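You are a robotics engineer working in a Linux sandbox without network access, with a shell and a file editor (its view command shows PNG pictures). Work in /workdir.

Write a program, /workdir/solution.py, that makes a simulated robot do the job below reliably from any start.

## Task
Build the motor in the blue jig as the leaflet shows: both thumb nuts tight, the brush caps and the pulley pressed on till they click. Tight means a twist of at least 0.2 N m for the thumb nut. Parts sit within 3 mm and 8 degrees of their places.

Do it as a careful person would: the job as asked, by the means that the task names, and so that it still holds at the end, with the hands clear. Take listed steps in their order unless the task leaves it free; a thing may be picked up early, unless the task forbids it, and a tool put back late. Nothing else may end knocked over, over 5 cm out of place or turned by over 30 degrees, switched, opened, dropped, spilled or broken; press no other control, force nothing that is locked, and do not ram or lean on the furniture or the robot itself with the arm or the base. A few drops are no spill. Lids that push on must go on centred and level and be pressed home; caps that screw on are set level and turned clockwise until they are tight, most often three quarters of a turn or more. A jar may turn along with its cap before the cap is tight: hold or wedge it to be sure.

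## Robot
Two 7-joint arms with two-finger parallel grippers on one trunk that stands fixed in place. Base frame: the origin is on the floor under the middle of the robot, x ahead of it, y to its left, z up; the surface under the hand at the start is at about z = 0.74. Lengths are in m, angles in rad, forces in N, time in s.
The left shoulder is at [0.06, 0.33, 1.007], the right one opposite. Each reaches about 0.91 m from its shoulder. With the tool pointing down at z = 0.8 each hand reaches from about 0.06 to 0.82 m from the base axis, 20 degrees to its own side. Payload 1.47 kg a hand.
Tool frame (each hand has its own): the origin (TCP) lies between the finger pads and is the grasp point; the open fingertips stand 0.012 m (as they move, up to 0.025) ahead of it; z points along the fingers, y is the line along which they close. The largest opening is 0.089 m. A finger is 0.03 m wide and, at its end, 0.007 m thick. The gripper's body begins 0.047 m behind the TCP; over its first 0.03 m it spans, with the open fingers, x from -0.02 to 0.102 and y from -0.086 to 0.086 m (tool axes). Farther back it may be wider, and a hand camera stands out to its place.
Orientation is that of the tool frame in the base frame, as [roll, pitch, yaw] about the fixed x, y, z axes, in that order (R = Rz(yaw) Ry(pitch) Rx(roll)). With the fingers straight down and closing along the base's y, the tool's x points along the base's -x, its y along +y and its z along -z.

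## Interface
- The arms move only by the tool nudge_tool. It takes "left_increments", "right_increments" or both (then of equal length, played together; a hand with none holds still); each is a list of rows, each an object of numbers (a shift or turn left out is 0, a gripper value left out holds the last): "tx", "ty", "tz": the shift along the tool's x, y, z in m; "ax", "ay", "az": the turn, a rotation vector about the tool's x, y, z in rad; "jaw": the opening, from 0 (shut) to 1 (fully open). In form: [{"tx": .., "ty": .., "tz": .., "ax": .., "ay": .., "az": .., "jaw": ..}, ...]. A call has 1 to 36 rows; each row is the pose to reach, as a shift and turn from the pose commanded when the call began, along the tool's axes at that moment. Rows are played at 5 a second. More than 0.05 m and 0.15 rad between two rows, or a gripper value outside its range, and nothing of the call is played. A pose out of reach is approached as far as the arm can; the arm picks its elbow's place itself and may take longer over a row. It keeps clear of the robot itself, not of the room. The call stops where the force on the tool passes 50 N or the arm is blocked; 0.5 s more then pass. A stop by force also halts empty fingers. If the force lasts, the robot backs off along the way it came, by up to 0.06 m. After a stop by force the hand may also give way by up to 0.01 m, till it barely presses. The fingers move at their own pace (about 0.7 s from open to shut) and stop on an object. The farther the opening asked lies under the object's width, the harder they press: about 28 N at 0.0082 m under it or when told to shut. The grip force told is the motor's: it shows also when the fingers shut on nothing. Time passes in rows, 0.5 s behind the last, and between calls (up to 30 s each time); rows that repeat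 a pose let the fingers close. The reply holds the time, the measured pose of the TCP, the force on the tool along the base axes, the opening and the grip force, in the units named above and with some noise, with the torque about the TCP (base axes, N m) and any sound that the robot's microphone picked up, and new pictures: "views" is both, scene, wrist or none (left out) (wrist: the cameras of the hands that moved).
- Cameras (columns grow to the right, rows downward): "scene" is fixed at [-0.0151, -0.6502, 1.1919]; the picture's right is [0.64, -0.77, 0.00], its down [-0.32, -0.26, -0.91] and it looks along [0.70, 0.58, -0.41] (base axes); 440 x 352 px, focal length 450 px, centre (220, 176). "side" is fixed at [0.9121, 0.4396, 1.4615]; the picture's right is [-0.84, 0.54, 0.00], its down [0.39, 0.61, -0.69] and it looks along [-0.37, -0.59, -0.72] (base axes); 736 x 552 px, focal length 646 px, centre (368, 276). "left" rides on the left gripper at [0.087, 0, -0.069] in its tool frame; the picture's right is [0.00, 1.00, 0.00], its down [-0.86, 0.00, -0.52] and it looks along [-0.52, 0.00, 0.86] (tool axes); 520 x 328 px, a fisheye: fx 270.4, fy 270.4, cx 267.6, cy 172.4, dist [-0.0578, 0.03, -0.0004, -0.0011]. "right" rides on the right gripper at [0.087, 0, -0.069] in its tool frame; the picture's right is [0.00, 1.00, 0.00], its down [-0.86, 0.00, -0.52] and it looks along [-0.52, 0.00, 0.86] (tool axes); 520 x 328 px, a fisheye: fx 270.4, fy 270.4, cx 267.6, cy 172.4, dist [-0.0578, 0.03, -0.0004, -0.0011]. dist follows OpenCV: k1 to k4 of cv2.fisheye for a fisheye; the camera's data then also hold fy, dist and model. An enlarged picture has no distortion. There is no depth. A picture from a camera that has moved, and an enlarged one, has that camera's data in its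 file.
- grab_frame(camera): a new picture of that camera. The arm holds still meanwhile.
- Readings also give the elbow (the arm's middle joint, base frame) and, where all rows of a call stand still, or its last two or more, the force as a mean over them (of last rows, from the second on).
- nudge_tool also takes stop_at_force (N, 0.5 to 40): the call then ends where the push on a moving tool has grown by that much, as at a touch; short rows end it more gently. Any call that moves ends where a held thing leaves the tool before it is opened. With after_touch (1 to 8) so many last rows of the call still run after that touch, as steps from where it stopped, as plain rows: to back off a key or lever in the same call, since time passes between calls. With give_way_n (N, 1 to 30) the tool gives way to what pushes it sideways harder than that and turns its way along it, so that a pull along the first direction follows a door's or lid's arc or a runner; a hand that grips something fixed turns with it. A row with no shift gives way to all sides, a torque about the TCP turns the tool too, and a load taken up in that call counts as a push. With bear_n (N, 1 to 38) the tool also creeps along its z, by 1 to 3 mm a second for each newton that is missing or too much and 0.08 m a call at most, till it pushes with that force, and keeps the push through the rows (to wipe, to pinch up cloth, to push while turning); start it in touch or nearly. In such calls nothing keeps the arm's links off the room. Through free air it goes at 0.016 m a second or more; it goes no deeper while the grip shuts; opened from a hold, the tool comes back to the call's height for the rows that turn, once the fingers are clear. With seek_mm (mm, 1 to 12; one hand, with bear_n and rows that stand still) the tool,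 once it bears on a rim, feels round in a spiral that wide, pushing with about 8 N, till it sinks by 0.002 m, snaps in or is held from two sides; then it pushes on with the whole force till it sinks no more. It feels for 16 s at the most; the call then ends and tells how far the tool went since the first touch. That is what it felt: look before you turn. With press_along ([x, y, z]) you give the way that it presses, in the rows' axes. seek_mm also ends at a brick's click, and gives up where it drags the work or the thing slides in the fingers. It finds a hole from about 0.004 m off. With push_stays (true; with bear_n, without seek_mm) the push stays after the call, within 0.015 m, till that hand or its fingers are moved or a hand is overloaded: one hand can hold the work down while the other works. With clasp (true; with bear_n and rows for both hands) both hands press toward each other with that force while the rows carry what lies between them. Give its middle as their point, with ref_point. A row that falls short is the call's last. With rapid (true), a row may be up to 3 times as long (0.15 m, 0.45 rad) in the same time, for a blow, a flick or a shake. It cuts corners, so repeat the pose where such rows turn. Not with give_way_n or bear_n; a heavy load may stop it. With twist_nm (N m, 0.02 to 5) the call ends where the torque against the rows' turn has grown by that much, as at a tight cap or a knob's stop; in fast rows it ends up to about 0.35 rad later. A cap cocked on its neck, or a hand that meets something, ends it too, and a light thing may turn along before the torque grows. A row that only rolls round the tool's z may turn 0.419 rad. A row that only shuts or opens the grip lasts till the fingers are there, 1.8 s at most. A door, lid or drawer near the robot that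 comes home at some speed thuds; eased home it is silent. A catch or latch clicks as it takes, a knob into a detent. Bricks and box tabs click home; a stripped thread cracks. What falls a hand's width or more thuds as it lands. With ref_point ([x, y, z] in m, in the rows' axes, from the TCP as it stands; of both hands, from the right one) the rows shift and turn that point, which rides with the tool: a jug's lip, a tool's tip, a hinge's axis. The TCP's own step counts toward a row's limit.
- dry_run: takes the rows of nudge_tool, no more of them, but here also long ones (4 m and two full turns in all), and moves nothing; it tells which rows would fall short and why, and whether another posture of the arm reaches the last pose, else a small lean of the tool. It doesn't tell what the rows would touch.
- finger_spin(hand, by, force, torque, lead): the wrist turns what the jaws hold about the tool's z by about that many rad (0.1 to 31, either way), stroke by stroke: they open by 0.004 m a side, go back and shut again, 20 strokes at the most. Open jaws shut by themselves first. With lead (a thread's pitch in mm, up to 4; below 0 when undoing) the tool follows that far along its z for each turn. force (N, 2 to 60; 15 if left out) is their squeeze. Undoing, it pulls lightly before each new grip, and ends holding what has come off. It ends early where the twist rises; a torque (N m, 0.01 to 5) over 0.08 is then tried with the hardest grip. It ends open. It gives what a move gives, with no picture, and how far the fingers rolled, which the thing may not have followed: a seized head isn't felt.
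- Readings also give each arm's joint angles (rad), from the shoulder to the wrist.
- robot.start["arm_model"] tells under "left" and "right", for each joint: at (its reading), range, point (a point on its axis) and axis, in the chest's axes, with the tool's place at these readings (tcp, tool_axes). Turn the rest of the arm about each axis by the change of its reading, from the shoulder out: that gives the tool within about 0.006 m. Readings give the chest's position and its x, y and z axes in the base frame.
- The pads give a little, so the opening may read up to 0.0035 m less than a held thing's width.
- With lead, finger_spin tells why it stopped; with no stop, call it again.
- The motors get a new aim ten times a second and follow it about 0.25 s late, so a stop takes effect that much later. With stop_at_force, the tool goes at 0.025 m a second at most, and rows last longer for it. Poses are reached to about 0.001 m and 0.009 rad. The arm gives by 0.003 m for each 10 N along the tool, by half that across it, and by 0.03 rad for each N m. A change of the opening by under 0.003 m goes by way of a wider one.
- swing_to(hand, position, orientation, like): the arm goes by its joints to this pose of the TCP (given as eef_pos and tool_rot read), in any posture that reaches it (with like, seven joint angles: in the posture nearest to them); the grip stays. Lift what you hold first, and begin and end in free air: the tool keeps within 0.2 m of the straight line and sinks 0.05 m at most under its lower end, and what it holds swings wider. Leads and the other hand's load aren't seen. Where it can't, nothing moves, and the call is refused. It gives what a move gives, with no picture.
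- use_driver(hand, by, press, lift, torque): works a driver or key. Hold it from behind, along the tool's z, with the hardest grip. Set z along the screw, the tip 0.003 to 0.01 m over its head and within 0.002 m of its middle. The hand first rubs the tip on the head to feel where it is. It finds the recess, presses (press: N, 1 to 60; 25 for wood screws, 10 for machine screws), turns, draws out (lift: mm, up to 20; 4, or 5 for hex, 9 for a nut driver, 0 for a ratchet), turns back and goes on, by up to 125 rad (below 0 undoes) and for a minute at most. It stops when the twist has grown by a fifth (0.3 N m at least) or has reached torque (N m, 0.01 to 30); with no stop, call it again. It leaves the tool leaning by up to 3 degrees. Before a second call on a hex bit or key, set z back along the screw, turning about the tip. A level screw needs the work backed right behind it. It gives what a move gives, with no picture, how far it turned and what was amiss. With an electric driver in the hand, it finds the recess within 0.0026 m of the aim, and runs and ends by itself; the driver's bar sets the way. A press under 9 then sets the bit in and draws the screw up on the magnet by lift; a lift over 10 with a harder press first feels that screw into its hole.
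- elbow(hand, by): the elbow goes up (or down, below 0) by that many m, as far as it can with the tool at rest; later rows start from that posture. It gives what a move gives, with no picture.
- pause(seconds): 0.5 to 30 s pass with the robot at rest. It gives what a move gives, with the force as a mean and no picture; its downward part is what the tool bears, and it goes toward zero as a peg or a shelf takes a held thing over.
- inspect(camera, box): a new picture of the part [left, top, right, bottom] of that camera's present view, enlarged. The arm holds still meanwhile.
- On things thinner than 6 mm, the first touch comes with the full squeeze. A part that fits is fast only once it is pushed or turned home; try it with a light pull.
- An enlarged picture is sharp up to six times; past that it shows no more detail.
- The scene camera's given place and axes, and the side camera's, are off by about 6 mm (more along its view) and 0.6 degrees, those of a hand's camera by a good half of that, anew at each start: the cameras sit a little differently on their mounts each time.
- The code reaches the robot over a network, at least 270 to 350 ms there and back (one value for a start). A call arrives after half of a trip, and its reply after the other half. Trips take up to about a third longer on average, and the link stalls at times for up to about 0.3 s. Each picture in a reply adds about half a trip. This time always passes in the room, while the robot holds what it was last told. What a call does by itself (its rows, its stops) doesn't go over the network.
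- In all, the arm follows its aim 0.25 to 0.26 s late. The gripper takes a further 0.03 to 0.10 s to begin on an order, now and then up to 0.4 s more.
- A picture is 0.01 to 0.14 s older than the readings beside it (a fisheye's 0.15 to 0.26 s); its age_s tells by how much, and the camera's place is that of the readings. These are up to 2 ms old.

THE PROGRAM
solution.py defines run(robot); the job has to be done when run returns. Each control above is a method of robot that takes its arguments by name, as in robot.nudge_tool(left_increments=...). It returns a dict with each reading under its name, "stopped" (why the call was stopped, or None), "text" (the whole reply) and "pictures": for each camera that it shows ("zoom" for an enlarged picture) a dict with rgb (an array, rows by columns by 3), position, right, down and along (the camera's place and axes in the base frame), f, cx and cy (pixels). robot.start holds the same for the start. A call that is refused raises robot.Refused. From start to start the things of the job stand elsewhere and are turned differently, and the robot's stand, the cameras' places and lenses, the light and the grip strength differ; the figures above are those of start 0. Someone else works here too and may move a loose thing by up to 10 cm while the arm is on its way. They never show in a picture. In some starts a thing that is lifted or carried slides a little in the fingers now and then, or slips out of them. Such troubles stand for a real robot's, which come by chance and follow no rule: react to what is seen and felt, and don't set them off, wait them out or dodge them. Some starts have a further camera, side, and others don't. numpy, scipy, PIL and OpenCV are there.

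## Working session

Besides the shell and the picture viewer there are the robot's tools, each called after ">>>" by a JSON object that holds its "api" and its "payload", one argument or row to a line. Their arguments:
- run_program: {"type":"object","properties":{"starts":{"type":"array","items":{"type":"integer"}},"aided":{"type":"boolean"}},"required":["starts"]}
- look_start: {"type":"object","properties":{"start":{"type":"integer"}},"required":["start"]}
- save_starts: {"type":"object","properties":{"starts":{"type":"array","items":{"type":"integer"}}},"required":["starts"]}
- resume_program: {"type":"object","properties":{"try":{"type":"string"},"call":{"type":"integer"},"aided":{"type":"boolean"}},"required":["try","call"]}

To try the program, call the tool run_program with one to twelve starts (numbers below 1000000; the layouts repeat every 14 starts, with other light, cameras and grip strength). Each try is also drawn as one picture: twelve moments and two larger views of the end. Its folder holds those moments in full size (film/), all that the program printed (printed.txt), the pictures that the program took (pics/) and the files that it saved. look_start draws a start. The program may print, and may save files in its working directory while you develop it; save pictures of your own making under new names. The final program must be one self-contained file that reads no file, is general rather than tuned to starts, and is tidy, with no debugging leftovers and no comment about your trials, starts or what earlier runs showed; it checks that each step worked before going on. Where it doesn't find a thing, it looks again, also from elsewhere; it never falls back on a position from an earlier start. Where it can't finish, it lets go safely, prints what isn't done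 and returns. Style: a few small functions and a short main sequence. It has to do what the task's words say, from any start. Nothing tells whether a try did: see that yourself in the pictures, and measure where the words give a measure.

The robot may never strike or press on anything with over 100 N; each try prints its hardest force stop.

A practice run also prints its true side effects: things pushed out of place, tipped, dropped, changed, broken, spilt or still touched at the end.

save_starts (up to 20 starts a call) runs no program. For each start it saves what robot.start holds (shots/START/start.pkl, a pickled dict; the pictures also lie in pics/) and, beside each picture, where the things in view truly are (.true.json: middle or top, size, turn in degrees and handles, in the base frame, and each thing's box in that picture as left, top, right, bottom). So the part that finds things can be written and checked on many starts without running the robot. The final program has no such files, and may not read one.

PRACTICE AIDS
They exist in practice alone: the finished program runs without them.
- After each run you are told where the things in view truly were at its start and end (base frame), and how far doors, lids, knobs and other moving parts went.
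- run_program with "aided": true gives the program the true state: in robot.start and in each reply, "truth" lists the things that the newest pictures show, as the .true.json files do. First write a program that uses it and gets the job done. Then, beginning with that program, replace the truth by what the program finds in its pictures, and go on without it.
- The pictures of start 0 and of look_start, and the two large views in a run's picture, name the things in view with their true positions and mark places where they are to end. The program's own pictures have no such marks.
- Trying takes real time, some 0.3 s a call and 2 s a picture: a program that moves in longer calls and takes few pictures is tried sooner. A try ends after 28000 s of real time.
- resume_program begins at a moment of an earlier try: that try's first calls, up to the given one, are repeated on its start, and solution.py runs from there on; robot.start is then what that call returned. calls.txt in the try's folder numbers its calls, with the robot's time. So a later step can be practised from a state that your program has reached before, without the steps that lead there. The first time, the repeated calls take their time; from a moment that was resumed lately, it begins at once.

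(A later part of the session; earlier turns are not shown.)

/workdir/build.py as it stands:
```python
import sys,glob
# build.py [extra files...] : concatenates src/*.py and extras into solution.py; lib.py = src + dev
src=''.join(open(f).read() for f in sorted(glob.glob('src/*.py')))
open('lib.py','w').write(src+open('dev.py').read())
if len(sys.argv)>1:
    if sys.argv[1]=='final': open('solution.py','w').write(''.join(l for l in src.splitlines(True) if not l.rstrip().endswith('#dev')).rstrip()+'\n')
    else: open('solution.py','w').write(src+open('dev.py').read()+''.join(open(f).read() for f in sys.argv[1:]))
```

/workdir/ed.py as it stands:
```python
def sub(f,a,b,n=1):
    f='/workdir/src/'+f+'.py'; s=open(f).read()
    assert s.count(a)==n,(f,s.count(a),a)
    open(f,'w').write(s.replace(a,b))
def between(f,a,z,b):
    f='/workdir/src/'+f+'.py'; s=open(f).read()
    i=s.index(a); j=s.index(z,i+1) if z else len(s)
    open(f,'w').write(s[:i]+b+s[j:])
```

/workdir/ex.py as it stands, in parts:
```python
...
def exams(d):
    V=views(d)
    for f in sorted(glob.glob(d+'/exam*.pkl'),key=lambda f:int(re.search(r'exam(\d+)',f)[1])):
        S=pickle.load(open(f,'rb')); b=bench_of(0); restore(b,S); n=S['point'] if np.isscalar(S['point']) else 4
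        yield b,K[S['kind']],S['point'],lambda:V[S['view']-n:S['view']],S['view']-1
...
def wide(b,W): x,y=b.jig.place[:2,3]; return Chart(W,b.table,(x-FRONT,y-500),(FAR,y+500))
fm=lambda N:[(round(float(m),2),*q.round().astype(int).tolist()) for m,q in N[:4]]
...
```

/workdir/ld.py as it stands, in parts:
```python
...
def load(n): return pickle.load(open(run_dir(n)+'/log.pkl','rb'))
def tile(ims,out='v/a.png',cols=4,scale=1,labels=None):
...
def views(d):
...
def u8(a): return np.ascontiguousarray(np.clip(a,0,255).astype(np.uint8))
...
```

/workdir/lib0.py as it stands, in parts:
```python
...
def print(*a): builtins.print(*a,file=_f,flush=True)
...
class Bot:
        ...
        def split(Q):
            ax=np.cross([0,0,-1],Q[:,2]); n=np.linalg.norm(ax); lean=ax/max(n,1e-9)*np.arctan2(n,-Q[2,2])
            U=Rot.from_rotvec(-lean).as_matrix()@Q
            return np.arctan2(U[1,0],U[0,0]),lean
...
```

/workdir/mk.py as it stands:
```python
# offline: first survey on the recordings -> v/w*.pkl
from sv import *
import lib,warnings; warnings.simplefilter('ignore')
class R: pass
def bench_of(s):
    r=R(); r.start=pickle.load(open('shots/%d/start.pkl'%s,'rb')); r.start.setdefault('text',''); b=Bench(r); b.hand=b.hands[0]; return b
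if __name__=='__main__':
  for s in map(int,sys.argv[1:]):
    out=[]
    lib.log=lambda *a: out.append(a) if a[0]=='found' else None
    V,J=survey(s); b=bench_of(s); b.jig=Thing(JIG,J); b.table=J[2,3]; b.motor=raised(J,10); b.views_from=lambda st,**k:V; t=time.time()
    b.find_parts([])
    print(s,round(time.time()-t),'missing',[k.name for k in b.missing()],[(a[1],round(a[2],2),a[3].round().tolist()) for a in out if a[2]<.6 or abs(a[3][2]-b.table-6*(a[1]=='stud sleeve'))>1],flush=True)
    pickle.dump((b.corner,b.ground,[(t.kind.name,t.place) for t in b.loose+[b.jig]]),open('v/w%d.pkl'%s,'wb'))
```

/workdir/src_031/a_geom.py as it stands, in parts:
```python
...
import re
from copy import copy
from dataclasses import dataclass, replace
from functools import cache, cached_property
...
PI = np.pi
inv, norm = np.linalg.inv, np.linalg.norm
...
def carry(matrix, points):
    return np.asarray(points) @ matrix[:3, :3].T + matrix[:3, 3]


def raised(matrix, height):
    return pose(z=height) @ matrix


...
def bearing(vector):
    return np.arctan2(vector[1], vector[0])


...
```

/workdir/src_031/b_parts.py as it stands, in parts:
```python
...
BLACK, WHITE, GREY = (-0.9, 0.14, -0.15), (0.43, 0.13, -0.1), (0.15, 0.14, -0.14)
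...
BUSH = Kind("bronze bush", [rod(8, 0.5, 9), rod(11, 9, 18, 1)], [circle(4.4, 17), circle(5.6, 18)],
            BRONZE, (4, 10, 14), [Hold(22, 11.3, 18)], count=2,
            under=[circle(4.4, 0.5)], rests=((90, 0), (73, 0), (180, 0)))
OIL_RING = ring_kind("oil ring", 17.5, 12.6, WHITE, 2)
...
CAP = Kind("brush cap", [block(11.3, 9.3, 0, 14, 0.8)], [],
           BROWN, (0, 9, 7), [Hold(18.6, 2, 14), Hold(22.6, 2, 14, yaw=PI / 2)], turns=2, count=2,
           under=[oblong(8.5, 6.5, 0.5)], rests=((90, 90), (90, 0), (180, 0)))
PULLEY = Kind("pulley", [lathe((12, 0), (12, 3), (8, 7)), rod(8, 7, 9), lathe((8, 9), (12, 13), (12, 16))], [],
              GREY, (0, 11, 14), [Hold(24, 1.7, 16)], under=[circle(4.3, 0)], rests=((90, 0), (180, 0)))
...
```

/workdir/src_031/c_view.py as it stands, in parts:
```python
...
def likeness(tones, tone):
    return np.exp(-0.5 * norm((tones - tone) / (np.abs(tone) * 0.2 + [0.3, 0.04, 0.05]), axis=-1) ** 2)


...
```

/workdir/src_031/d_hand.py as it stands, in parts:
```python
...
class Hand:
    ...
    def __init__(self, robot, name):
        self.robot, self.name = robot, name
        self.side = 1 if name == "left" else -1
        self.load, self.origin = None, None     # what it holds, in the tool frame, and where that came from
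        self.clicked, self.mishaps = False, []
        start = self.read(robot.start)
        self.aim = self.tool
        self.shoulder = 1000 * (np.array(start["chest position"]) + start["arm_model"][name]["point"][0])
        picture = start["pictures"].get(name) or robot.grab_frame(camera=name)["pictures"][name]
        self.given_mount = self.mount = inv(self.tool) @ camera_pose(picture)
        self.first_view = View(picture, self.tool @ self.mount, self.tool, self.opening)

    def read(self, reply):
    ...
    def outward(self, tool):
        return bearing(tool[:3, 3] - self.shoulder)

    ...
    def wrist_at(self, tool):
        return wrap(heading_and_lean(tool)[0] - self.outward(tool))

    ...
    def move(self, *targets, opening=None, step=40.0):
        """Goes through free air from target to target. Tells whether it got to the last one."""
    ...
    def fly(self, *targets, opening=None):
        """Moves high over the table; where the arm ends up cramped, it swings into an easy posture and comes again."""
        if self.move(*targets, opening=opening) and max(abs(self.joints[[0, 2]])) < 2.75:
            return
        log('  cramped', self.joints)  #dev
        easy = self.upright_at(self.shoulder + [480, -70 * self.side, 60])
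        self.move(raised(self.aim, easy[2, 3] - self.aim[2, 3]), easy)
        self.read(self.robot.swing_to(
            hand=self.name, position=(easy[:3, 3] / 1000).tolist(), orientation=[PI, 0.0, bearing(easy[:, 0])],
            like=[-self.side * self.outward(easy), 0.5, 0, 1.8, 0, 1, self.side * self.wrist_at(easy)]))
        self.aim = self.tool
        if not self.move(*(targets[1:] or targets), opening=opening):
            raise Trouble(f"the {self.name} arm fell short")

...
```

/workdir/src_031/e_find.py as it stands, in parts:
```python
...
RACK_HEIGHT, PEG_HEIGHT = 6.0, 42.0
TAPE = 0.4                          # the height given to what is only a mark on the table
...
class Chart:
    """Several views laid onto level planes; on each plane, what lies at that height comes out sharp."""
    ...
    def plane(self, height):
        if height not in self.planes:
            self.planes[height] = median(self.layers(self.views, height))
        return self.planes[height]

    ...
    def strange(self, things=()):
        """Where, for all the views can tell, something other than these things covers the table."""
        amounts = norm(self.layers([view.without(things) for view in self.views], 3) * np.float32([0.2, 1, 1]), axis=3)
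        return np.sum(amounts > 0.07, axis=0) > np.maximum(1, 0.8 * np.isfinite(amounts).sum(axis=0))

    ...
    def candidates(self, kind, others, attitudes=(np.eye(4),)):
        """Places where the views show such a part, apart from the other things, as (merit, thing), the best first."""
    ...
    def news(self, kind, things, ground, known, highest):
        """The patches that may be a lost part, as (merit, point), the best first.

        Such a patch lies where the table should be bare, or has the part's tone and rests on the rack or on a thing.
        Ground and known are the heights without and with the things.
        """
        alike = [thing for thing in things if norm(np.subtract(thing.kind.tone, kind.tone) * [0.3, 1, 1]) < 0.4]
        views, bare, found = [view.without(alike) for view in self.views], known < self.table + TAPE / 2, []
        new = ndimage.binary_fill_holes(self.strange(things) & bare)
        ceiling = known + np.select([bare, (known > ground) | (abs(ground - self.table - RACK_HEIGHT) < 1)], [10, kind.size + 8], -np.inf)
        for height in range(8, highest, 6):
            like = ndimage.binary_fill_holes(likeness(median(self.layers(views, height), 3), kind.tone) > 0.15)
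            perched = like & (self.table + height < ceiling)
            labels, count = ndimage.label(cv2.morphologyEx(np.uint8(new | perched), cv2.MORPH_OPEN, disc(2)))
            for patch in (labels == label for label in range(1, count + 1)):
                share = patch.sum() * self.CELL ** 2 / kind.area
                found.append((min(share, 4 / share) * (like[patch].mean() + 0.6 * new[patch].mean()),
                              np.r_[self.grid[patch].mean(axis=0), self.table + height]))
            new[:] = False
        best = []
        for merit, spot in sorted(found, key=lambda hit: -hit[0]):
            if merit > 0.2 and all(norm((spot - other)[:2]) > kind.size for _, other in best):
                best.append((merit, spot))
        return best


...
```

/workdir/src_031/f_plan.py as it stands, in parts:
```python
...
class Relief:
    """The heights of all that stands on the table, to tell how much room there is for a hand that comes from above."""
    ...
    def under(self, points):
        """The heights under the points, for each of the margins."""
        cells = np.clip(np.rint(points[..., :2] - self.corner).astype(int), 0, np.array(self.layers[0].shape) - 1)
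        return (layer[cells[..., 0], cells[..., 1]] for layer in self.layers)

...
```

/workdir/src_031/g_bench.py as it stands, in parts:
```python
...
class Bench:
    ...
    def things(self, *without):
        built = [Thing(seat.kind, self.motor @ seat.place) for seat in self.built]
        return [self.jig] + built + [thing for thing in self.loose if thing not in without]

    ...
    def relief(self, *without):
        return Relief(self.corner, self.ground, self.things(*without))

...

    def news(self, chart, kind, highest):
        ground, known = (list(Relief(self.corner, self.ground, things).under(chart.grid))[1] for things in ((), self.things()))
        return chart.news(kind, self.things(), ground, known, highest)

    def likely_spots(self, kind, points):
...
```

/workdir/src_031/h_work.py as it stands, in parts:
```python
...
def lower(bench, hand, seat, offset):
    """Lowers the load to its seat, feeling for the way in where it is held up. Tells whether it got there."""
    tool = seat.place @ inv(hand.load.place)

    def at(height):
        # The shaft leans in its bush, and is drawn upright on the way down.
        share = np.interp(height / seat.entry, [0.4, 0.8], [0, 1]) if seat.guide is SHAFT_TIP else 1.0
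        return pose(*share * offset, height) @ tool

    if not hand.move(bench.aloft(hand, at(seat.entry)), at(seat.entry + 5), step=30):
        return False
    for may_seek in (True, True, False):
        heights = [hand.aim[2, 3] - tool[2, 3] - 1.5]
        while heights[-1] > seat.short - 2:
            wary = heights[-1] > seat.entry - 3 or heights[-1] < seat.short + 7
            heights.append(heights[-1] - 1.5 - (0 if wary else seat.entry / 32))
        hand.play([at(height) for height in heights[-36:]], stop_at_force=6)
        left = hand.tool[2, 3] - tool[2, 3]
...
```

```bash
cd /workdir && python3 build.py && python3 -c "
from ld import *
V=views('runs/031_start71')
tile([u8(V[i].rgb) for i in (106,107,108,109,111,112,113,114)],cols=4,scale=0.6)
"; ls runs/031_start71; cat mock.py
```

```text
calls.txt
exam362.pkl
exam370.pkl
exam378.pkl
exam388.pkl
exam429.pkl
exam437.pkl
exam445.pkl
exam467.pkl
exam476.pkl
exam484.pkl
exam521.pkl
exam530.pkl
exam538.pkl
film
film.png
out.txt
pics
printed.txt
solution.py
state115.pkl
state130.pkl
state144.pkl
state158.pkl
state172.pkl
state188.pkl
state204.pkl
state219.pkl
state234.pkl
state251.pkl
state266.pkl
state281.pkl
state296.pkl
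state351.pkl
state83.pkl
views.pkl
# offline: the whole sequence on a kinematic stand-in, with true vision
from mk import *
K={k.name:k for k in PARTS+[SOCKET,JIG]}
class Mock:
    class Refused(Exception): pass
    def __init__(s,b):
        s.b=b; s.T={h.name:h.tool.copy() for h in b.hands}; s.w={h.name:h.wrist_at(h.tool) for h in b.hands}; s.o={h.name:88.7 for h in b.hands}; s.t=0; s.n=0; s.width=0; s.spun=0; s.warn=[]; s.fail=None
    def reply(s,stopped=None,text=''):
        r=dict(stopped=stopped,text=text)
        for h in s.b.hands:
            n=h.name; r[n+'_eef_pos']=s.T[n][:3,3]/1e3; r[n+'_tool_rot']=Rotation.from_matrix(s.T[n][:3,:3]).as_euler('xyz'); r[n+'_gripper_width']=s.o[n]/1e3
            r[n+'_wrist_force']=r[n+'_torque']=[0,0,0]; r[n+'_joint angles']=[0,0,0,0,0,0,h.side*s.w[n]]
        return r
    def nudge_tool(s,**k):
        h=[h for h in s.b.hands if h.name+'_increments' in k][0]; n=h.name; rows=k[n+'_increments']; assert 0<len(rows)<=36,len(rows)
        T0=P=s.T[n]; s.n+=1; s.t+=.85; rel=s.b.relief(*s.skip)
        for r in rows:
            T=T0@twist(np.array([r[q] for q in ROW_KEYS])*[1e3,1e3,1e3,1,1,1]); d=untwist(inv(P)@T)
            assert norm(d[:3])<=50 and (norm(d[3:])<=.15 or norm(d[:5])<1e-6 and abs(d[5])<=.419),d
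            s.w[n]+=wrap(h.wrist_at(T)-s.w[n]); s.t+=max(.2,norm(d[:3])/25*('stop_at_force' in k)); P=T
            if abs(s.w[n])>3.15: s.warn.append('wrist%.1f'%s.w[n])
            if h.stretch(T)>648: s.warn.append('stretch')
            if 'jaw' in r: s.o[n]=r['jaw']*88.7 or s.width
            if not rel.room(carry(T,gripper_points(round(s.o[n]),round(s.o[n])))) and 'stop_at_force' not in k and len(rows)>2 and abs(d[2])+abs(d[0])>4: s.warn.append('hit:'+s.step)
        s.T[n]=T
        if 'twist_nm' in k:
            s.spun+=1
            if s.spun%7==0: return s.reply('twist')
        return s.reply(text='heard: snap')
class V:
    def __init__(s,t): s.tool=t
def look(h,point=None,radius=0): h.robot.t+=.6; h.robot.pics+=1; return V(h.tool)
def world(s):
    b=bench_of(s); b.corner,b.ground,t=pickle.load(open('v/w%d.pkl'%s,'rb')); t=[Thing(K[n],p) for n,p in t]
    b.jig=t[-1]; b.loose=t[:-1]; b.table=b.jig.place[2,3]; b.motor=raised(b.jig.place,10); return b
if __name__=='__main__':
  lib.fit=lambda views,kind,place,*a,**k:(place,.9); Hand.look=look; lib._S['curve']=0
  pk=lib.pick
  for s in map(int,sys.argv[1:]):
    b=world(s); m=Mock(b); m.pics=0; m.skip=[]; out=[]; t0=time.time()
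    for h in b.hands: h.robot=m
    lib.log=lambda *a: out.append(str(a[1]) if a[0]=='TROUBLE' else 'detour') if a[0] in('TROUBLE','  detour') else None
    def pick(b,p):
        m.width=p.width; m.goal=p.goal; m.skip=[p.thing]; m.step=p.thing.kind.name; l=-short(p.grip)[4]
        if p.cost>5 or not p.goal.in_motor: out.append('%s%s %s %.1f l%.0f'%(p.thing.kind.name[-7:],'' if p.goal.in_motor else ' STOP',p.hand.name[0],p.cost,l))
        if abs(l)>45: print('   ',p.thing.kind.name,p.hand.name,short(p.grip),'pick',short(p.start@p.grip),p.hand.wrist_at(p.start@p.grip),'goal',short(p.goal.place),p.goal.short,'put',short(p.goal.place@p.grip),p.hand.wrist_at(p.goal.place@p.grip))
        pk(b,p)
    b.find_lost=lambda kind,*a:(out.append('FIND'),Thing(kind,m.goal.place))[1]
    lib.pick=pick; m.step=''; b.park(b.hands[1])
    try:
        for seat in LEAFLET: lib.fit_part(b,seat)
        clear_hands(b)
    except Trouble as e: out.append('FAIL '+str(e))
    print(s,'cpu',round(time.time()-t0),'t',round(m.t),'calls',m.n,'pics',m.pics,'; '.join(out),set(m.warn),flush=True)
```

View /workdir/v/a.png

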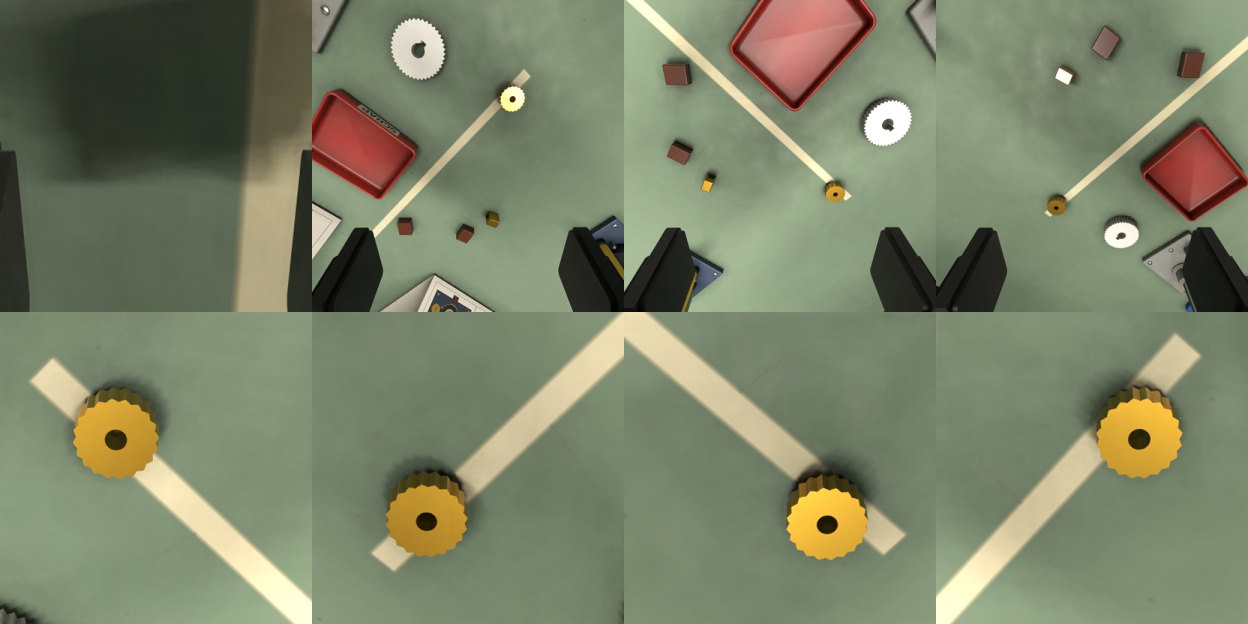

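```bash
cd /workdir && grep -H "cramped" runs/0{1,2,3}*/out.txt | cut -c1-140; head -5 runs/031_start78/calls.txt; ls runs/031_start78/pics | head -5; grep "STEP" runs/031_start78/out.txt | cut -c1-200; python3 - <<'EOF'
import pickle,numpy as np
np.set_printoptions(precision=3,suppress=True,linewidth=150)
S=pickle.load(open('shots/0/start.pkl','rb'))
for k,v in S['arm_model']['left'].items(): print(k,np.array(v).tolist())
print(S['arm_model']['right']['range'])
for s in range(14):
    S=pickle.load(open('shots/%d/start.pkl'%s,'rb')); print(s,np.array(S['left_joint angles'])[:5],np.array(S['right_joint angles'])[:5])
EOF
```

```text
runs/012_start14/out.txt:[325 c143 v55]   cramped [ 2.1   0.09 -2.6   2.02  0.05  1.21  0.89]
runs/012_start14/out.txt:[529 c216 v75]   cramped [ 0.66  0.26 -0.34  1.81  0.1   1.09 -1.28]
runs/012_start14/out.txt:[661 c267 v89]   cramped [-0.18 -0.11 -0.29  2.04 -0.04  1.2   0.09]
runs/012_start14/out.txt:[748 c307 v102]   cramped [ 0.93  0.29 -0.56  1.86  0.17  1.04 -0.21]
runs/012_start14/out.txt:[897 c366 v115]   cramped [ 0.63  0.39 -0.24  1.78  0.11  0.98 -0.28]
runs/012_start15/out.txt:[417 c177 v70]   cramped [ 2.88 -1.04 -2.29  1.32 -0.79  1.13  0.42]
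runs/012_start17/out.txt:[125 c70 v34]   cramped [ 2.82 -0.69 -2.51  1.24 -0.39  1.34  3.05]
runs/012_start17/out.txt:[213 c96 v40]   cramped [ 3.05 -0.68 -2.09  1.29 -0.58  1.49  0.89]
runs/012_start21/out.txt:[49 c23 v11]   cramped [ 2.77 -0.44 -2.25  1.81 -0.43  0.93  0.65]
runs/012_start21/out.txt:[62 c28 v12]   cramped [ 2.85 -0.45 -1.99  1.9  -0.82  1.17  2.27]
runs/012_start21/out.txt:[147 c76 v34]   cramped [ 2.92 -0.72 -2.51  1.18 -0.41  1.36  3.05]
runs/012_start21/out.txt:[327 c138 v52]   cramped [ 2.94 -1.1  -2.39  1.09 -1.07  1.06  1.25]
runs/012_start24/out.txt:[51 c25 v12]   cramped [ 2.78 -0.43 -2.14  1.85 -0.77  1.15  2.22]
runs/012_start24/out.txt:[107 c56 v26]   cramped [ 2.88 -0.95 -2.56  0.75 -0.47  1.53  3.  ]
runs/012_start24/out.txt:[206 c93 v39]   cramped [ 2.95 -0.65 -2.05  2.15 -0.8   0.84  0.62]
runs/012_start24/out.txt:[297 c126 v50]   cramped [ 1.    0.13 -0.76  2.23 -0.14  0.31  0.39]
runs/012_start24/out.txt:[330 c134 v51]   cramped [ 0.54  0.1  -0.29  2.22 -0.28  0.34  0.49]
runs/012_start24/out.txt:[364 c142 v52]   cramped [ 0.68 -0.24 -0.18  2.61 -0.09  0.26  0.04]
runs/012_start24/out.txt:[493 c181 v63]   cramped [ 0.98  0.04 -0.47  2.12  0.02  1.   -0.3 ]
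runs/012_start24/out.txt:[742 c256 v85]   cramped [ 1.22  0.02 -0.71  2.14  0.01  0.97 -0.04]
runs/012_start24/out.txt:[872 c295 v96]   cramped [ 0.73  0.03 -0.21  2.12  0.    0.99 -0.29]
runs/012_start24/out.txt:[999 c334 v107]   cramped [ 0.77  0.02 -0.26  2.14  0.01  0.97 -0.04]
runs/012_start24/out.txt:[1128 c373 v118]   cramped [ 0.77  0.02 -0.26  2.13  0.01  0.99 -0.3 ]
runs/012_start24/out.txt:[1258 c412 v129]   cramped [ 0.82  0.01 -0.31  2.14  0.01  0.97  0.47]
runs/012_start26/out.txt:[36 c17 v8]   cramped [ 2.88 -0.73 -1.98  1.59 -0.69  1.28 -2.22]
runs/016_start30/out.txt:[120 c70 v34]   cramped [ 2.92 -0.72 -2.52  1.19 -0.4   1.36  3.05]
runs/016_start30/out.txt:[582 c239 v94]   cramped [ 2.92 -0.72 -2.51  1.18 -0.41  1.36  3.06]
runs/016_start30/out.txt:[607 c244 v95]   cramped [ 2.86 -1.24 -2.22  0.99 -0.96  1.09  0.25]
runs/016_start33/out.txt:[391 c162 v64]   cramped [-0.26 -0.09 -0.21  2.01 -0.05  1.22 -0.15]
runs/016_start35/out.txt:[125 c70 v34]   cramped [ 2.92 -0.72 -2.51  1.18 -0.41  1.36  3.06]
runs/017_start37/out.txt:[453 c205 v77]   cramped [ 2.94 -0.61 -2.09  1.58 -0.55  1.28  0.96]
runs/017_start37/out.txt:[667 c287 v98]   cramped [ 2.82 -1.16 -2.29  1.03 -0.81  1.25  0.42]
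runs/017_start38/out.txt:[92 c53 v26]   cramped [-2.95 -0.96  2.56  0.74  0.47  1.53 -3.01]
runs/017_start38/out.txt:[104 c58 v27]   cramped [-3.06 -1.03  2.28  0.73  0.71  1.59 -3.06]
runs/017_start38/out.txt:[234 c115 v46]   cramped [-0.27  0.5   0.64  1.66 -0.36  1.15 -0.29]
runs/017_start38/out.txt:[249 c122 v47]   cramped [-0.23  0.49  0.59  1.67 -0.33  1.14 -0.31]
runs/017_start39/out.txt:[123 c70 v34]   cramped [ 2.92 -0.7  -2.52  1.2  -0.4   1.35  3.06]
runs/017_start39/out.txt:[183 c89 v39]   cramped [ 3.06 -0.52 -2.45  1.51 -0.35  1.23  3.06]
runs/017_start39/out.txt:[195 c94 v40]   cramped [ 2.77 -0.12 -2.18  2.   -0.11  1.07  2.93]
runs/017_start40/out.txt:[36 c17 v8]   cramped [ 2.89 -0.69 -2.01  1.61 -0.65  1.26 -2.24]
runs/017_start41/out.txt:[37 c17 v8]   cramped [ 2.77 -0.64 -1.88  1.79 -0.65  1.21 -2.21]
runs/017_start41/out.txt:[645 c255 v87]   cramped [ 2.98 -0.77 -2.04  1.42 -0.68  1.37 -0.61]
runs/017_start49/out.txt:[47 c23 v11]   cramped [ 2.77 -0.45 -2.25  1.8  -0.43  0.94  0.64]
runs/017_start49/out.txt:[132 c73 v34]   cramped [ 2.92 -0.72 -2.52  1.19 -0.4   1.35  3.05]
runs/017_start49/out.txt:[173 c80 v35]   cramped [ 3.   -0.81 -1.98  1.6  -0.78  1.25 -0.19]
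runs/017_start49/out.txt:[322 c141 v52]   cramped [ 2.94 -1.11 -2.35  1.06 -0.9   1.16  1.15]
runs/018_start17/out.txt:[124 c70 v34]   cramped [ 2.82 -0.69 -2.5   1.23 -0.39  1.34  3.05]
runs/018_start37/out.txt:[162 c78 v37]   cramped [ 0.16 -0.99 -0.79  3.16 -1.02  0.18  0.52]
runs/018_start38/out.txt:[73 c39 v19]   cramped [-2.75 -0.99  2.57  0.66  0.47  1.57 -3.  ]
runs/018_start38/out.txt:[102 c56 v26]   cramped [-2.95 -0.95  2.55  0.75  0.47  1.53 -3.01]
runs/018_start38/out.txt:[114 c61 v27]   cramped [-3.07 -1.01  2.3   0.74  0.68  1.58 -3.06]
runs/018_start38/out.txt:[313 c127 v51]   cramped [-2.35  0.02  2.9   2.37 -1.76  0.24  1.94]
runs/018_start40/out.txt:[37 c18 v8]   cramped [ 2.91 -0.68 -2.04  1.61 -0.63  1.25 -2.25]
runs/019_start42/out.txt:[157 c76 v35]   cramped [ 2.95 -0.99 -2.    1.27 -0.88  1.4   0.6 ]
runs/019_start42/out.txt:[1143 c492 v203]   cramped [ 2.81 -1.06 -1.72  1.21 -1.05  1.62 -2.28]
runs/019_start43/out.txt:[63 c29 v13]   cramped [ 2.86 -0.59 -2.19  1.67 -0.56  1.02  0.71]
runs/019_start43/out.txt:[76 c34 v14]   cramped [ 2.99 -0.58 -1.98  1.78 -0.93  1.26  2.29]
runs/019_start43/out.txt:[158 c82 v36]   cramped [ 2.81 -0.69 -2.5   1.25 -0.4   1.33  3.06]
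runs/019_start43/out.txt:[196 c88 v37]   cramped [ 3.01 -0.93 -1.91  1.46 -0.88  1.37  0.37]
runs/019_start43/out.txt:[389 c165 v62]   cramped [ 0.56  0.65  0.13  1.32 -0.12  1.24 -0.07]
runs/019_start43/out.txt:[1397 c548 v197]   cramped [-1.59 -0.29  2.19  2.19  2.22  0.13 -1.93]
runs/019_start43/out.txt:[1702 c669 v252]   cramped [ 2.81 -0.46 -2.09  1.75 -0.43  1.18  0.84]
runs/019_start44/out.txt:[121 c70 v34]   cramped [ 2.92 -0.72 -2.52  1.18 -0.41  1.35  3.06]
runs/019_start44/out.txt:[348 c157 v64]   cramped [ 0.83  0.42 -0.42  1.73  0.12  1.1  -0.37]
runs/019_start44/out.txt:[363 c164 v65]   cramped [ 0.76  0.41 -0.35  1.72  0.09  1.09 -0.35]
runs/019_start44/out.txt:[379 c171 v66]   cramped [ 0.92  0.17 -0.06  2.04 -0.01  1.   -0.44]
runs/019_start44/out.txt:[1113 c473 v180]   cramped [ 2.88 -1.22 -2.3   0.99 -0.88  1.06  0.22]
runs/019_start44/out.txt:[2362 c1010 v408]   cramped [-2.93 -0.58  2.47  1.42  0.36  1.27 -3.06]
runs/019_start44/out.txt:[2415 c1041 v422]   cramped [-2.87 -0.71  2.5   1.21  0.41  1.35 -3.06]
runs/019_start44/out.txt:[2531 c1104 v450]   cramped [-2.94 -0.57  2.49  1.43  0.35  1.26 -3.06]
runs/019_start45/out.txt:[494 c212 v76]   cramped [ 2.76 -0.79 -1.86  1.56 -0.77  1.37 -0.6 ]
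runs/021_start46/out.txt:[1253 c503 v181]   cramped [ 2.76 -0.67 -2.52  1.26 -0.39  1.33  3.05]
runs/021_start47/out.txt:[646 c279 v101]   cramped [ 3.02 -1.36 -1.89  1.12 -1.31  1.23  0.43]
runs/021_start48/out.txt:[17 c8 v4]   cramped [ 2.83 -0.56 -2.19  1.71 -0.54  0.99  0.7 ]
runs/021_start51/out.txt:[1101 c448 v174]   cramped [ 2.88 -0.75 -1.9   1.55 -0.73  1.37  0.94]
runs/021_start52/out.txt:[53 c25 v12]   cramped [ 2.78 -0.47 -2.12  1.82 -0.81  1.17  2.24]
runs/021_start52/out.txt:[70 c32 v14]   cramped [ 2.75 -0.81 -2.29  1.23 -0.58  1.35  2.88]
runs/021_start52/out.txt:[118 c59 v26]   cramped [ 2.88 -0.96 -2.56  0.74 -0.47  1.54  3.01]
runs/021_start52/out.txt:[214 c96 v39]   cramped [ 2.96 -0.65 -2.05  2.14 -0.8   0.85  0.63]
runs/021_start53/out.txt:[127 c70 v34]   cramped [ 2.91 -0.72 -2.51  1.19 -0.41  1.36  3.05]
runs/021_start53/out.txt:[194 c90 v39]   cramped [ 3.01 -0.95 -2.12  1.63 -0.9   1.09  0.36]
runs/021_start53/out.txt:[304 c136 v54]   cramped [ 2.77 -0.67 -1.86  1.69 -0.66  1.3   1.18]
runs/021_start54/out.txt:[37 c17 v8]   cramped [ 2.94 -0.69 -2.05  1.58 -0.63  1.26 -2.26]
runs/021_start54/out.txt:[1325 c491 v171]   cramped [ 2.91 -0.94 -2.55  0.77 -0.47  1.52  3.01]
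runs/021_start54/out.txt:[1375 c514 v180]   cramped [ 2.88 -0.76 -2.34  1.19 -0.53  1.39  2.62]
runs/021_start55/out.txt:[38 c18 v8]   cramped [ 2.84 -0.55 -2.    1.78 -0.54  1.17 -2.28]
runs/021_start55/out.txt:[803 c330 v122]   cramped [ 2.91 -0.94 -1.79  1.41 -0.91  1.49 -0.49]
runs/021_start55/out.txt:[1572 c641 v219]   cramped [ 2.89 -0.68 -1.96  1.59 -0.64  1.32 -1.95]
runs/021_start55/out.txt:[1841 c736 v255]   cramped [ 2.91 -0.62 -2.1   1.63 -0.57  1.22  0.42]
runs/021_start56/out.txt:[401 c173 v65]   cramped [ 3.02 -0.96 -2.26  1.26 -0.78  1.08  0.26]
runs/021_start57/out.txt:[65 c29 v13]   cramped [ 2.86 -0.59 -2.19  1.67 -0.57  1.02  0.72]
runs/021_start57/out.txt:[79 c34 v14]   cramped [ 2.99 -0.59 -1.98  1.77 -0.93  1.26  2.29]
runs/021_start57/out.txt:[163 c82 v36]   cramped [ 2.82 -0.69 -2.51  1.24 -0.39  1.34  3.06]
runs/021_start57/out.txt:[202 c88 v37]   cramped [ 3.01 -0.91 -1.93  1.48 -0.86  1.35  0.36]
runs/021_start58/out.txt:[123 c70 v34]   cramped [ 2.92 -0.71 -2.52  1.19 -0.39  1.36  3.05]
runs/021_start58/out.txt:[271 c121 v47]   cramped [ 2.86 -0.75 -2.26  1.71 -0.67  1.01  0.32]
runs/021_start58/out.txt:[292 c130 v49]   cramped [ 3.06 -1.18 -1.59  1.2  -1.2   1.69  0.03]
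runs/022_start59/out.txt:[127 c70 v34]   cramped [ 2.82 -0.69 -2.51  1.24 -0.39  1.33  3.05]
runs/022_start60/out.txt:[975 c421 v128]   cramped [ 2.85 -1.28 -2.22  0.97 -1.02  0.92  0.26]
runs/022_start61/out.txt:[629 c276 v98]   cramped [ 2.95 -0.67 -2.09  1.57 -0.6   1.25  0.44]
runs/022_start61/out.txt:[653 c286 v100]   cramped [ 3.06 -0.81 -1.98  1.39 -0.73  1.41  0.9 ]
runs/022_start62/out.txt:[10 c5 v2]   cramped [ 3.06 -1.2  -1.59  1.31 -1.52  1.73 -1.03]
runs/022_start62/out.txt:[519 c246 v85]   cramped [ 2.94 -0.67 -2.08  1.59 -0.61  1.24  0.44]
runs/022_start63/out.txt:[196 c82 v39]   cramped [ 3.   -0.82 -1.98  1.6  -0.78  1.26 -0.19]
runs/022_start64/out.txt:[95 c53 v26]   cramped [-2.81 -0.89  2.13  1.12  0.72  1.48  2.52]
runs/022_start64/out.txt:[313 c146 v53]   cramped [ 3.07 -1.09 -1.61  1.25 -1.14  1.53  0.27]
runs/022_start65/out.txt:[729 c322 v108]   cramped [ 2.82 -1.15 -2.31  1.04 -0.81  1.24  0.43]
runs/022_start65/out.txt:[879 c377 v119]   cramped [ 2.98 -1.34 -2.01  0.99 -0.86  1.1   2.31]
runs/022_start66/out.txt:[51 c25 v12]   cramped [ 2.79 -0.46 -2.13  1.83 -0.8   1.16  2.24]
runs/022_start66/out.txt:[106 c56 v26]   cramped [ 2.87 -0.95 -2.56  0.77 -0.47  1.52  3.01]
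runs/022_start66/out.txt:[202 c94 v39]   cramped [ 2.95 -0.64 -2.05  2.15 -0.79  0.83  0.62]
runs/022_start67/out.txt:[125 c70 v34]   cramped [ 2.91 -0.72 -2.5   1.19 -0.42  1.36  3.06]
runs/022_start67/out.txt:[191 c91 v39]   cramped [ 3.01 -0.95 -2.13  1.64 -0.9   1.08  0.36]
runs/022_start67/out.txt:[277 c130 v49]   cramped [ 3.06 -1.09 -1.7   1.26 -1.07  1.6  -0.02]
runs/022_start68/out.txt:[37 c17 v8]   cramped [ 2.91 -0.71 -2.02  1.59 -0.67  1.27 -2.24]
runs/022_start68/out.txt:[557 c249 v89]   cramped [ 2.92 -0.87 -1.96  1.37 -0.81  1.42  0.17]
runs/022_start69/out.txt:[6 c2 v1]   cramped [ 2.81 -0.51 -2.    1.82 -0.51  1.14 -2.29]
runs/022_start69/out.txt:[351 c162 v58]   cramped [ 2.96 -1.38 -1.91  0.96 -1.34  1.28 -2.39]
runs/022_start70/out.txt:[400 c183 v65]   cramped [ 3.01 -0.95 -2.26  1.27 -0.78  1.07  0.26]
runs/031_start71/out.txt:[65 c29 v13]   cramped [ 2.86 -0.57 -2.2   1.69 -0.55  1.    0.7 ]
runs/031_start71/out.txt:[151 c79 v36]   cramped [ 2.82 -0.68 -2.51  1.25 -0.4   1.33  3.06]
runs/031_start71/out.txt:[191 c85 v37]   cramped [ 3.01 -0.93 -1.91  1.47 -0.88  1.37  0.37]
runs/031_start72/out.txt:[123 c70 v34]   cramped [ 2.92 -0.72 -2.51  1.17 -0.41  1.37  3.05]
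runs/031_start72/out.txt:[257 c121 v47]   cramped [ 2.86 -0.76 -2.26  1.71 -0.68  1.01  0.32]
runs/031_start72/out.txt:[542 c241 v84]   cramped [ 2.77 -0.91 -1.83  1.38 -0.88  1.49 -1.89]
runs/031_start72/out.txt:[623 c268 v92]   cramped [ 2.79 -0.91 -2.42  1.42 -0.65  1.05  0.24]
runs/031_start73/out.txt:[6 c2 v1]   cramped [ 2.97 -0.6  -2.04  1.7  -0.57  1.2  -2.27]
runs/031_start76/out.txt:[10 c5 v2]   cramped [ 3.06 -1.24 -1.54  1.32 -1.57  1.77 -1.02]
runs/031_start76/out.txt:[1083 c462 v146]   cramped [ 2.77 -0.56 -2.19  2.14 -0.67  0.78 -2.38]
runs/031_start77/out.txt:[318 c130 v56]   cramped [ 3.04 -0.95 -2.11  1.69 -0.91  1.06  0.45]
runs/031_start78/out.txt:[298 c137 v53]   cramped [ 3.06 -1.06 -1.64  1.26 -1.11  1.5   0.25]
runs/031_start79/out.txt:[926 c399 v141]   cramped [ 2.81 -1.16 -2.29  1.04 -0.82  1.25  0.42]
runs/031_start79/out.txt:[1087 c457 v152]   cramped [ 3.   -1.28 -2.12  1.01 -0.76  1.04  2.31]
runs/031_start80/out.txt:[182 c88 v39]   cramped [ 2.95 -0.64 -2.05  2.15 -0.8   0.84  0.62]
runs/031_start81/out.txt:[48 c23 v11]   cramped [ 2.77 -0.47 -2.24  1.78 -0.46  0.95  0.66]
runs/031_start81/out.txt:[139 c74 v34]   cramped [ 2.92 -0.71 -2.52  1.2  -0.4   1.35  3.05]
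runs/031_start81/out.txt:[212 c98 v39]   cramped [ 3.03 -0.93 -2.17  1.64 -0.87  1.06  1.13]
runs/031_start82/out.txt:[36 c17 v8]   cramped [ 2.94 -0.68 -2.06  1.59 -0.63  1.25 -2.26]
1 3.8 s nudge_tool
2 6.5 s nudge_tool
3 7.0 s inspect
4 10.3 s nudge_tool
5 10.7 s inspect
000_left.json
000_left.png
000_right.json
000_right.png
000_scene.json
[131 c71 v35] STEP studded end bell right 1.26 grip [ 46.   112.68   0.    90.  ] from [ 535.   14.  740.    0.    0. -128.] to [ 564. -145.  750.    0.    0.  -90.] real 218
[184 c86 v39] STEP bronze bush right 1.12 grip [ 0.   36.26  0.    0.  ] from [425. -97. 740.   0.   0.  30.] to [ 564. -145.  758.    0.    0.   75.] real 253
[212 c100 v43] STEP oil ring right 1.95 grip [ 0.   26.02  0.    0.  ] from [370.  51. 740.   0.   0.  45.] to [ 565. -144.  760.    0.    0.   60.] real 278
[240 c114 v47] STEP field ring right 1.78 grip [ 0.  41.2  0.   0. ] from [457. 130. 740.   0.   0.  45.] to [ 564. -144.  762.    0.    0.   75.] real 308
[271 c128 v51] STEP armature left 3.73 grip [ -3.52  84.71 -10.     0.  ] from [562. 162. 740.   0.   0. -15.] to [ 565. -143.  760.    0.    0.  -61.] real 339
at [0.47857, -0.06405, 0.05655, 2.00748, 0.00384, 1.19817, -2.6077]
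range [[-3.05433, 3.05433], [-2.02458, 2.05949], [-3.05433, 3.05433], [-0.05236, 3.15905], [-3.05433, 3.05433], [-1.65806, 3.10669], [-3.05433, 3.05433]]
point [[0.06, 0.33, 0.0], [0.06, 0.33, 0.0], [0.0433, 0.3386, 0.2924], [0.0884, 0.3119, 0.2958], [0.3872, 0.1351, 0.2433], [0.3872, 0.1351, 0.2433], [0.4526, 0.0964, 0.1463]]
axis [[0.0, 0.0, -1.0], [0.4605, 0.8876, 0.0], [0.0569, -0.0295, -0.9979], [0.5098, 0.8603, 0.0036], [-0.8019, 0.4737, 0.364], [0.5086, 0.861, 0.0], [0.0, -0.0001, 1.0]]
slides [False, False, False, False, False, False, False]
tcp [0.4526, 0.0964, -0.0035]
tool_axes [[-1.0, -0.0003, 0.0], [-0.0003, 1.0, 0.0001], [0.0, 0.0001, -1.0]]
[[-3.05433, 3.05433], [-2.02458, 2.05949], [-3.05433, 3.05433], [-0.05236, 3.15905], [-3.05433, 3.05433], [-1.65806, 3.10669], [-3.05433, 3.05433]]
0 [ 0.478 -0.065  0.056  2.007  0.003] [ 1.778 -0.525 -1.499  1.927 -0.546]
1 [ 0.675 -0.328 -0.269  2.161 -0.089] [ 1.833 -0.677 -1.258  2.019 -0.649]
2 [ 0.679 -0.293 -0.25   2.04  -0.072] [ 1.449 -0.384 -0.899  2.155 -0.314]
3 [ 0.679 -0.307 -0.255  2.073 -0.079] [ 0.634 -0.122 -0.129  2.054 -0.017]
4 [ 1.073 -0.469 -0.407  2.108 -0.182] [ 1.414 -0.548 -0.827  2.108 -0.398]
5 [ 1.365 -0.323 -1.019  2.075 -0.288] [ 1.489 -0.408 -0.881  2.016 -0.318]
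6 [ 0.648 -0.393 -0.267  2.101 -0.101] [ 0.723 -0.126 -0.227  2.131 -0.031]
7 [ 0.689 -0.192 -0.23   2.175 -0.047] [ 1.407 -0.572 -0.838  2.161 -0.421]
8 [ 0.703 -0.215 -0.234  2.016 -0.051] [ 1.347 -0.67  -0.742  2.077 -0.435]
9 [ 1.511 -0.557 -1.134  2.173 -0.527] [ 1.435 -0.447 -0.895  2.199 -0.363]
10 [ 0.33   0.049  0.197  1.768 -0.01 ] [ 1.29  -0.773 -0.7    2.133 -0.469]
11 [ 2.131 -0.693 -1.587  1.791 -0.707] [-1.038  0.651  1.532  1.74  -0.66 ]
12 [ 0.675 -0.297 -0.246  2.014 -0.072] [ 1.374 -0.606 -0.77   2.058 -0.407]
13 [ 0.665 -0.34  -0.258  2.066 -0.086] [ 1.454 -0.33  -0.871  2.026 -0.258]
```

```bash
cd /workdir && python3 - <<'EOF'
from ed import *
sub('h_work','at(seat.entry + 5), step=30)','at(max(seat.entry, seat.short) + 5), step=30)')
sub('a_geom','from copy import copy\n','from contextlib import suppress\nfrom copy import copy\n')
sub('d_hand','max(abs(self.joints[[0, 2]])) < 2.75:','max(abs(self.joints[[0, 2]])) < (2.75 if self.load else 2.35):')
between('d_hand','        self.move(raised(self.aim, easy[2, 3]','        self.aim = self.tool\n        if not self.move(*(targets','''        self.move(raised(self.aim, easy[2, 3] - self.aim[2, 3]))
        self.move(easy)
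        with suppress(self.robot.Refused):
            self.read(self.robot.swing_to(
                hand=self.name, position=(easy[:3, 3] / 1000).tolist(), orientation=[PI, 0.0, bearing(easy[:, 0])],
                like=[-self.side * self.outward(easy), 0.5, 0, 1.8, 0, 1, self.side * self.wrist_at(easy)]))
''')
sub('e_find','''                found.append((min(share, 4 / share) * (like[patch].mean() + 0.6 * new[patch].mean()),
                              np.r_[self.grid[patch].mean(axis=0), self.table + height]))''','''                core = np.average(self.grid[patch], 0, ndimage.distance_transform_edt(patch)[patch] ** 3)
                found.append((min(share, 4 / share) * (like[patch].mean() + 0.6 * new[patch].mean()),
                              np.r_[core, self.table + height]))''')
sub('g_bench','''        return chart.news(kind, self.things(), ground, known, highest)
''','''        spots = chart.news(kind, self.things(), ground, known, highest)
        for merit, thing in chart.candidates(kind, self.things()):
            spot = carry(thing.place, kind.centre)
            if merit > 0.6 and next(self.relief().under(spot)) < self.table + RACK_HEIGHT + 1:
                return [(1.0, spot)] + [hit for hit in spots if norm((hit[1] - spot)[:2]) > kind.size / 3]
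        return spots
''')
sub('g_bench','''    def news(self, chart, kind, highest):
''','''    def news(self, chart, kind, highest):
        """Where the chart may show a lost part, as (merit, point); one that plainly stands upright comes first."""
''')
EOF
python3 build.py; ls runs/*/exam*.pkl | cut -d/ -f2 | uniq -c | awk '{printf "%s:%s ",$2,$1}'; OMP_NUM_THREADS=1 timeout 550 python3 ex.py 031_start71:news
```

```text
018_start17:2 018_start37:2 018_start38:2 018_start40:1 019_start42:17 019_start43:24 019_start44:30 019_start45:13 021_start46:21 021_start47:2 021_start51:23 021_start52:4 021_start53:14 021_start54:14 021_start55:16 021_start57:6 022_start61:2 022_start63:7 022_start65:2 022_start66:2 022_start68:2 022_start69:2 031_start71:13 031_start72:8 031_start74:2 031_start76:4 031_start77:9 031_start79:6 031_start80:9 031_start81:22 110 thumb nut news [(1.0, 512, -344, 748), (1.49, 534, -347, 747), (0.36, 597, -348, 747)] 1
122 thumb nut news [] 1
142 thumb nut wide [(1.0, 512, -344, 748), (1.37, 533, -347, 747), (0.39, 598, -347, 747)]
160 thumb nut wide [(1.0, 513, -344, 748), (1.24, 532, -345, 747), (0.34, 598, -346, 747)]
186 thumb nut wide [(1.0, 512, -344, 748), (1.41, 533, -347, 747), (0.42, 597, -348, 747)]
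```

```bash
cd /workdir && cat > t.py <<'EOF'
from ex import *
b,kind,p,W,n=next(exams('runs/031_start71'))
c=Chart(W(),b.table,np.maximum(p-150,b.corner),p+150)
ground,known=(list(Relief(b.corner,b.ground,t).under(c.grid))[1] for t in ((),b.things()))
ims=[u8(np.minimum((known-b.table)*200,80+(known-b.table)*5)),u8(c.strange(b.things())*255),u8(255*c.likeness(kind.tone,14)),u8(128+c.plane(3)*[100,300,300])]
for k in (OIL_RING,PULLEY,BUSH,CAP): ims.append(u8(255*c.likeness(k.tone,8)**.5))
tile(ims,cols=4,scale=2)
print(c.plane(3)[np.argmin(abs(c.grid[:,0,0]-680))][np.argmin(abs(c.grid[0,:,1]+346))])
EOF
python3 t.py
```

```text
[0.47 0.17 0.  ]
```

View /workdir/v/a.png

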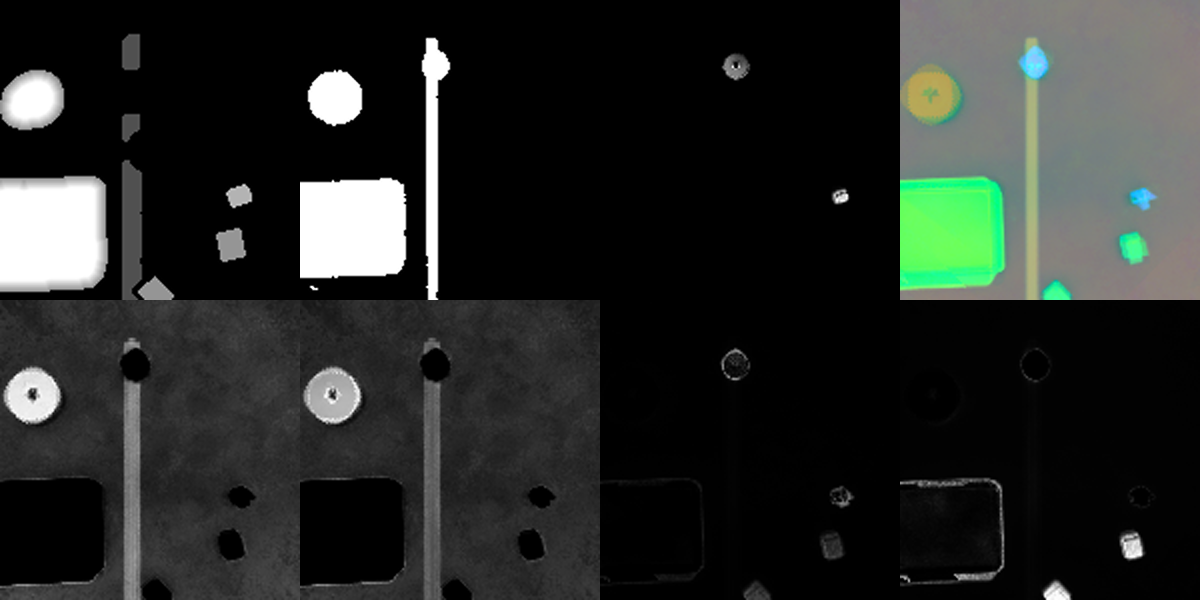

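```bash
cd /workdir && python3 - <<'EOF'
from ed import *
between('e_find','        ceiling = known + np.select','        for height in range(8','''        flat = bare if kind.tone in (WHITE, GREY) else known < self.table + 2 * TAPE
        perches = (known > ground) | (abs(ground - self.table - RACK_HEIGHT) < 1)
        ceiling = known + np.select([flat, perches], [10, kind.size + 8], -np.inf)
''')
sub('e_find',"or has the part's tone and rests on the rack or on a thing.","or has the part's tone and rests on tape, the rack or a thing.")
EOF
python3 build.py; cat > nw.py <<'EOF'
# offline: rank of the true place among the spots of every recorded search
from ex import *
lib.log=lambda *a:0
for d in sys.argv[1:]:
    L=open(d+'/out.txt').read().split('\n'); out=[]
    for b,kind,p,W,n in exams(d):
        if np.size(p)>2: continue
        ref=None; i=[k for k,l in enumerate(L) if ' v%d] '%n in l and 'news' in l]
        for l in L[i[0]:] if i else ():
            if 'STEP' in l or 'TROUBLE' in l: break
            m=re.search(r'lost ([\d.]+) \(array\(\[(.*?)\]',l)
            if m and float(m[1])>.55: ref=np.array(eval(m[2])); break
        N=b.news(wide(b,W()),kind,21) if np.size(p)==1 else b.news(Chart(W(),b.table,np.maximum(p-150,b.corner),p+150),kind,140)
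        D=[(round(float(m),1),round(norm((q-ref)[:2]))) for m,q in N[:3]] if ref is not None else fm(N[:2])
        out.append('.' if ref is not None and D and D[0][1]<max(4,kind.size/4) else ' %d:%s:%s '%(n,kind.name[-6:],str(D).replace(' ','')))
    print(d[5:],''.join(out),flush=True)
EOF
export OMP_NUM_THREADS=1; (timeout 560 python3 nw.py $(ls runs/021*/exam*.pkl | cut -d/ -f1,2 | uniq) > o1 2>&1 &) ; timeout 560 python3 nw.py $(ls runs/0{22,31}*/exam*.pkl | cut -d/ -f1,2 | uniq) > o2 2>&1; sleep 45; cat o1 o2
```

```text
021_start46 . 72:mature:[(1.4,17)]  82:mature:[(1.3,17)]  142:tridge:[(0.82,572,84,748)]  150:tridge:[(0.33,770,-299,748)]  158:tridge:[(0.2,567,81,748)]  182:tridge:[(0.97,703,348,748),(0.46,770,-298,748)]  200:tridge:[]  218:tridge:[(0.96,713,347,748),(0.35,671,347,748)] .
021_start47 .
021_start51 . 89:sleeve:[(1.5,18)]  115:e bush:[(1.7,238),(1.4,260),(1.0,221)] .. 191:mb nut:[(1.0,755,-320,743)]  199:mb nut:[]  219:mb nut:[(1.0,755,-320,743),(0.75,810,348,748)]  241:mb nut:[]  259:mb nut:[(1.0,755,-320,743),(0.65,810,350,748)] 
021_start52 ..
021_start53 .......
021_start54 . 126:mb nut:[]  130:mb nut:[(0.6,498)]  138:mb nut:[(0.5,5),(0.3,175)]  152:mb nut:[]  156:mb nut:[(0.36,669,30,748)]  180:mb nut:[(1.76,843,152,748),(0.58,757,-299,748)] 
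021_start55 .. 108:sleeve:[(1.2,19)] .....
021_start57 ...
022_start61 .
022_start63  62:mature:[(1.2,18)] ..
022_start65 .
022_start66 .
022_start68 .
022_start69 .
031_start71  110:mb nut:[(1.0,512,-344,748),(0.36,597,-348,747)]  122:mb nut:[]  142:mb nut:[(1.0,512,-344,748),(1.54,518,-346,747)]  160:mb nut:[(1.0,513,-344,748),(0.34,598,-346,747)]  186:mb nut:[(1.0,512,-344,748),(1.54,519,-346,747)] 
031_start72  84:l ring:[(1.4,6)] ...
031_start74 .
031_start76 ..
031_start77 . 71:mature:[(1.3,19)]  95:sleeve:[(0.4,31)] .
031_start79  61:mature:[(1.1,18)] ..
031_start80 . 61:d ring:[] ...
031_start81 ...........
```

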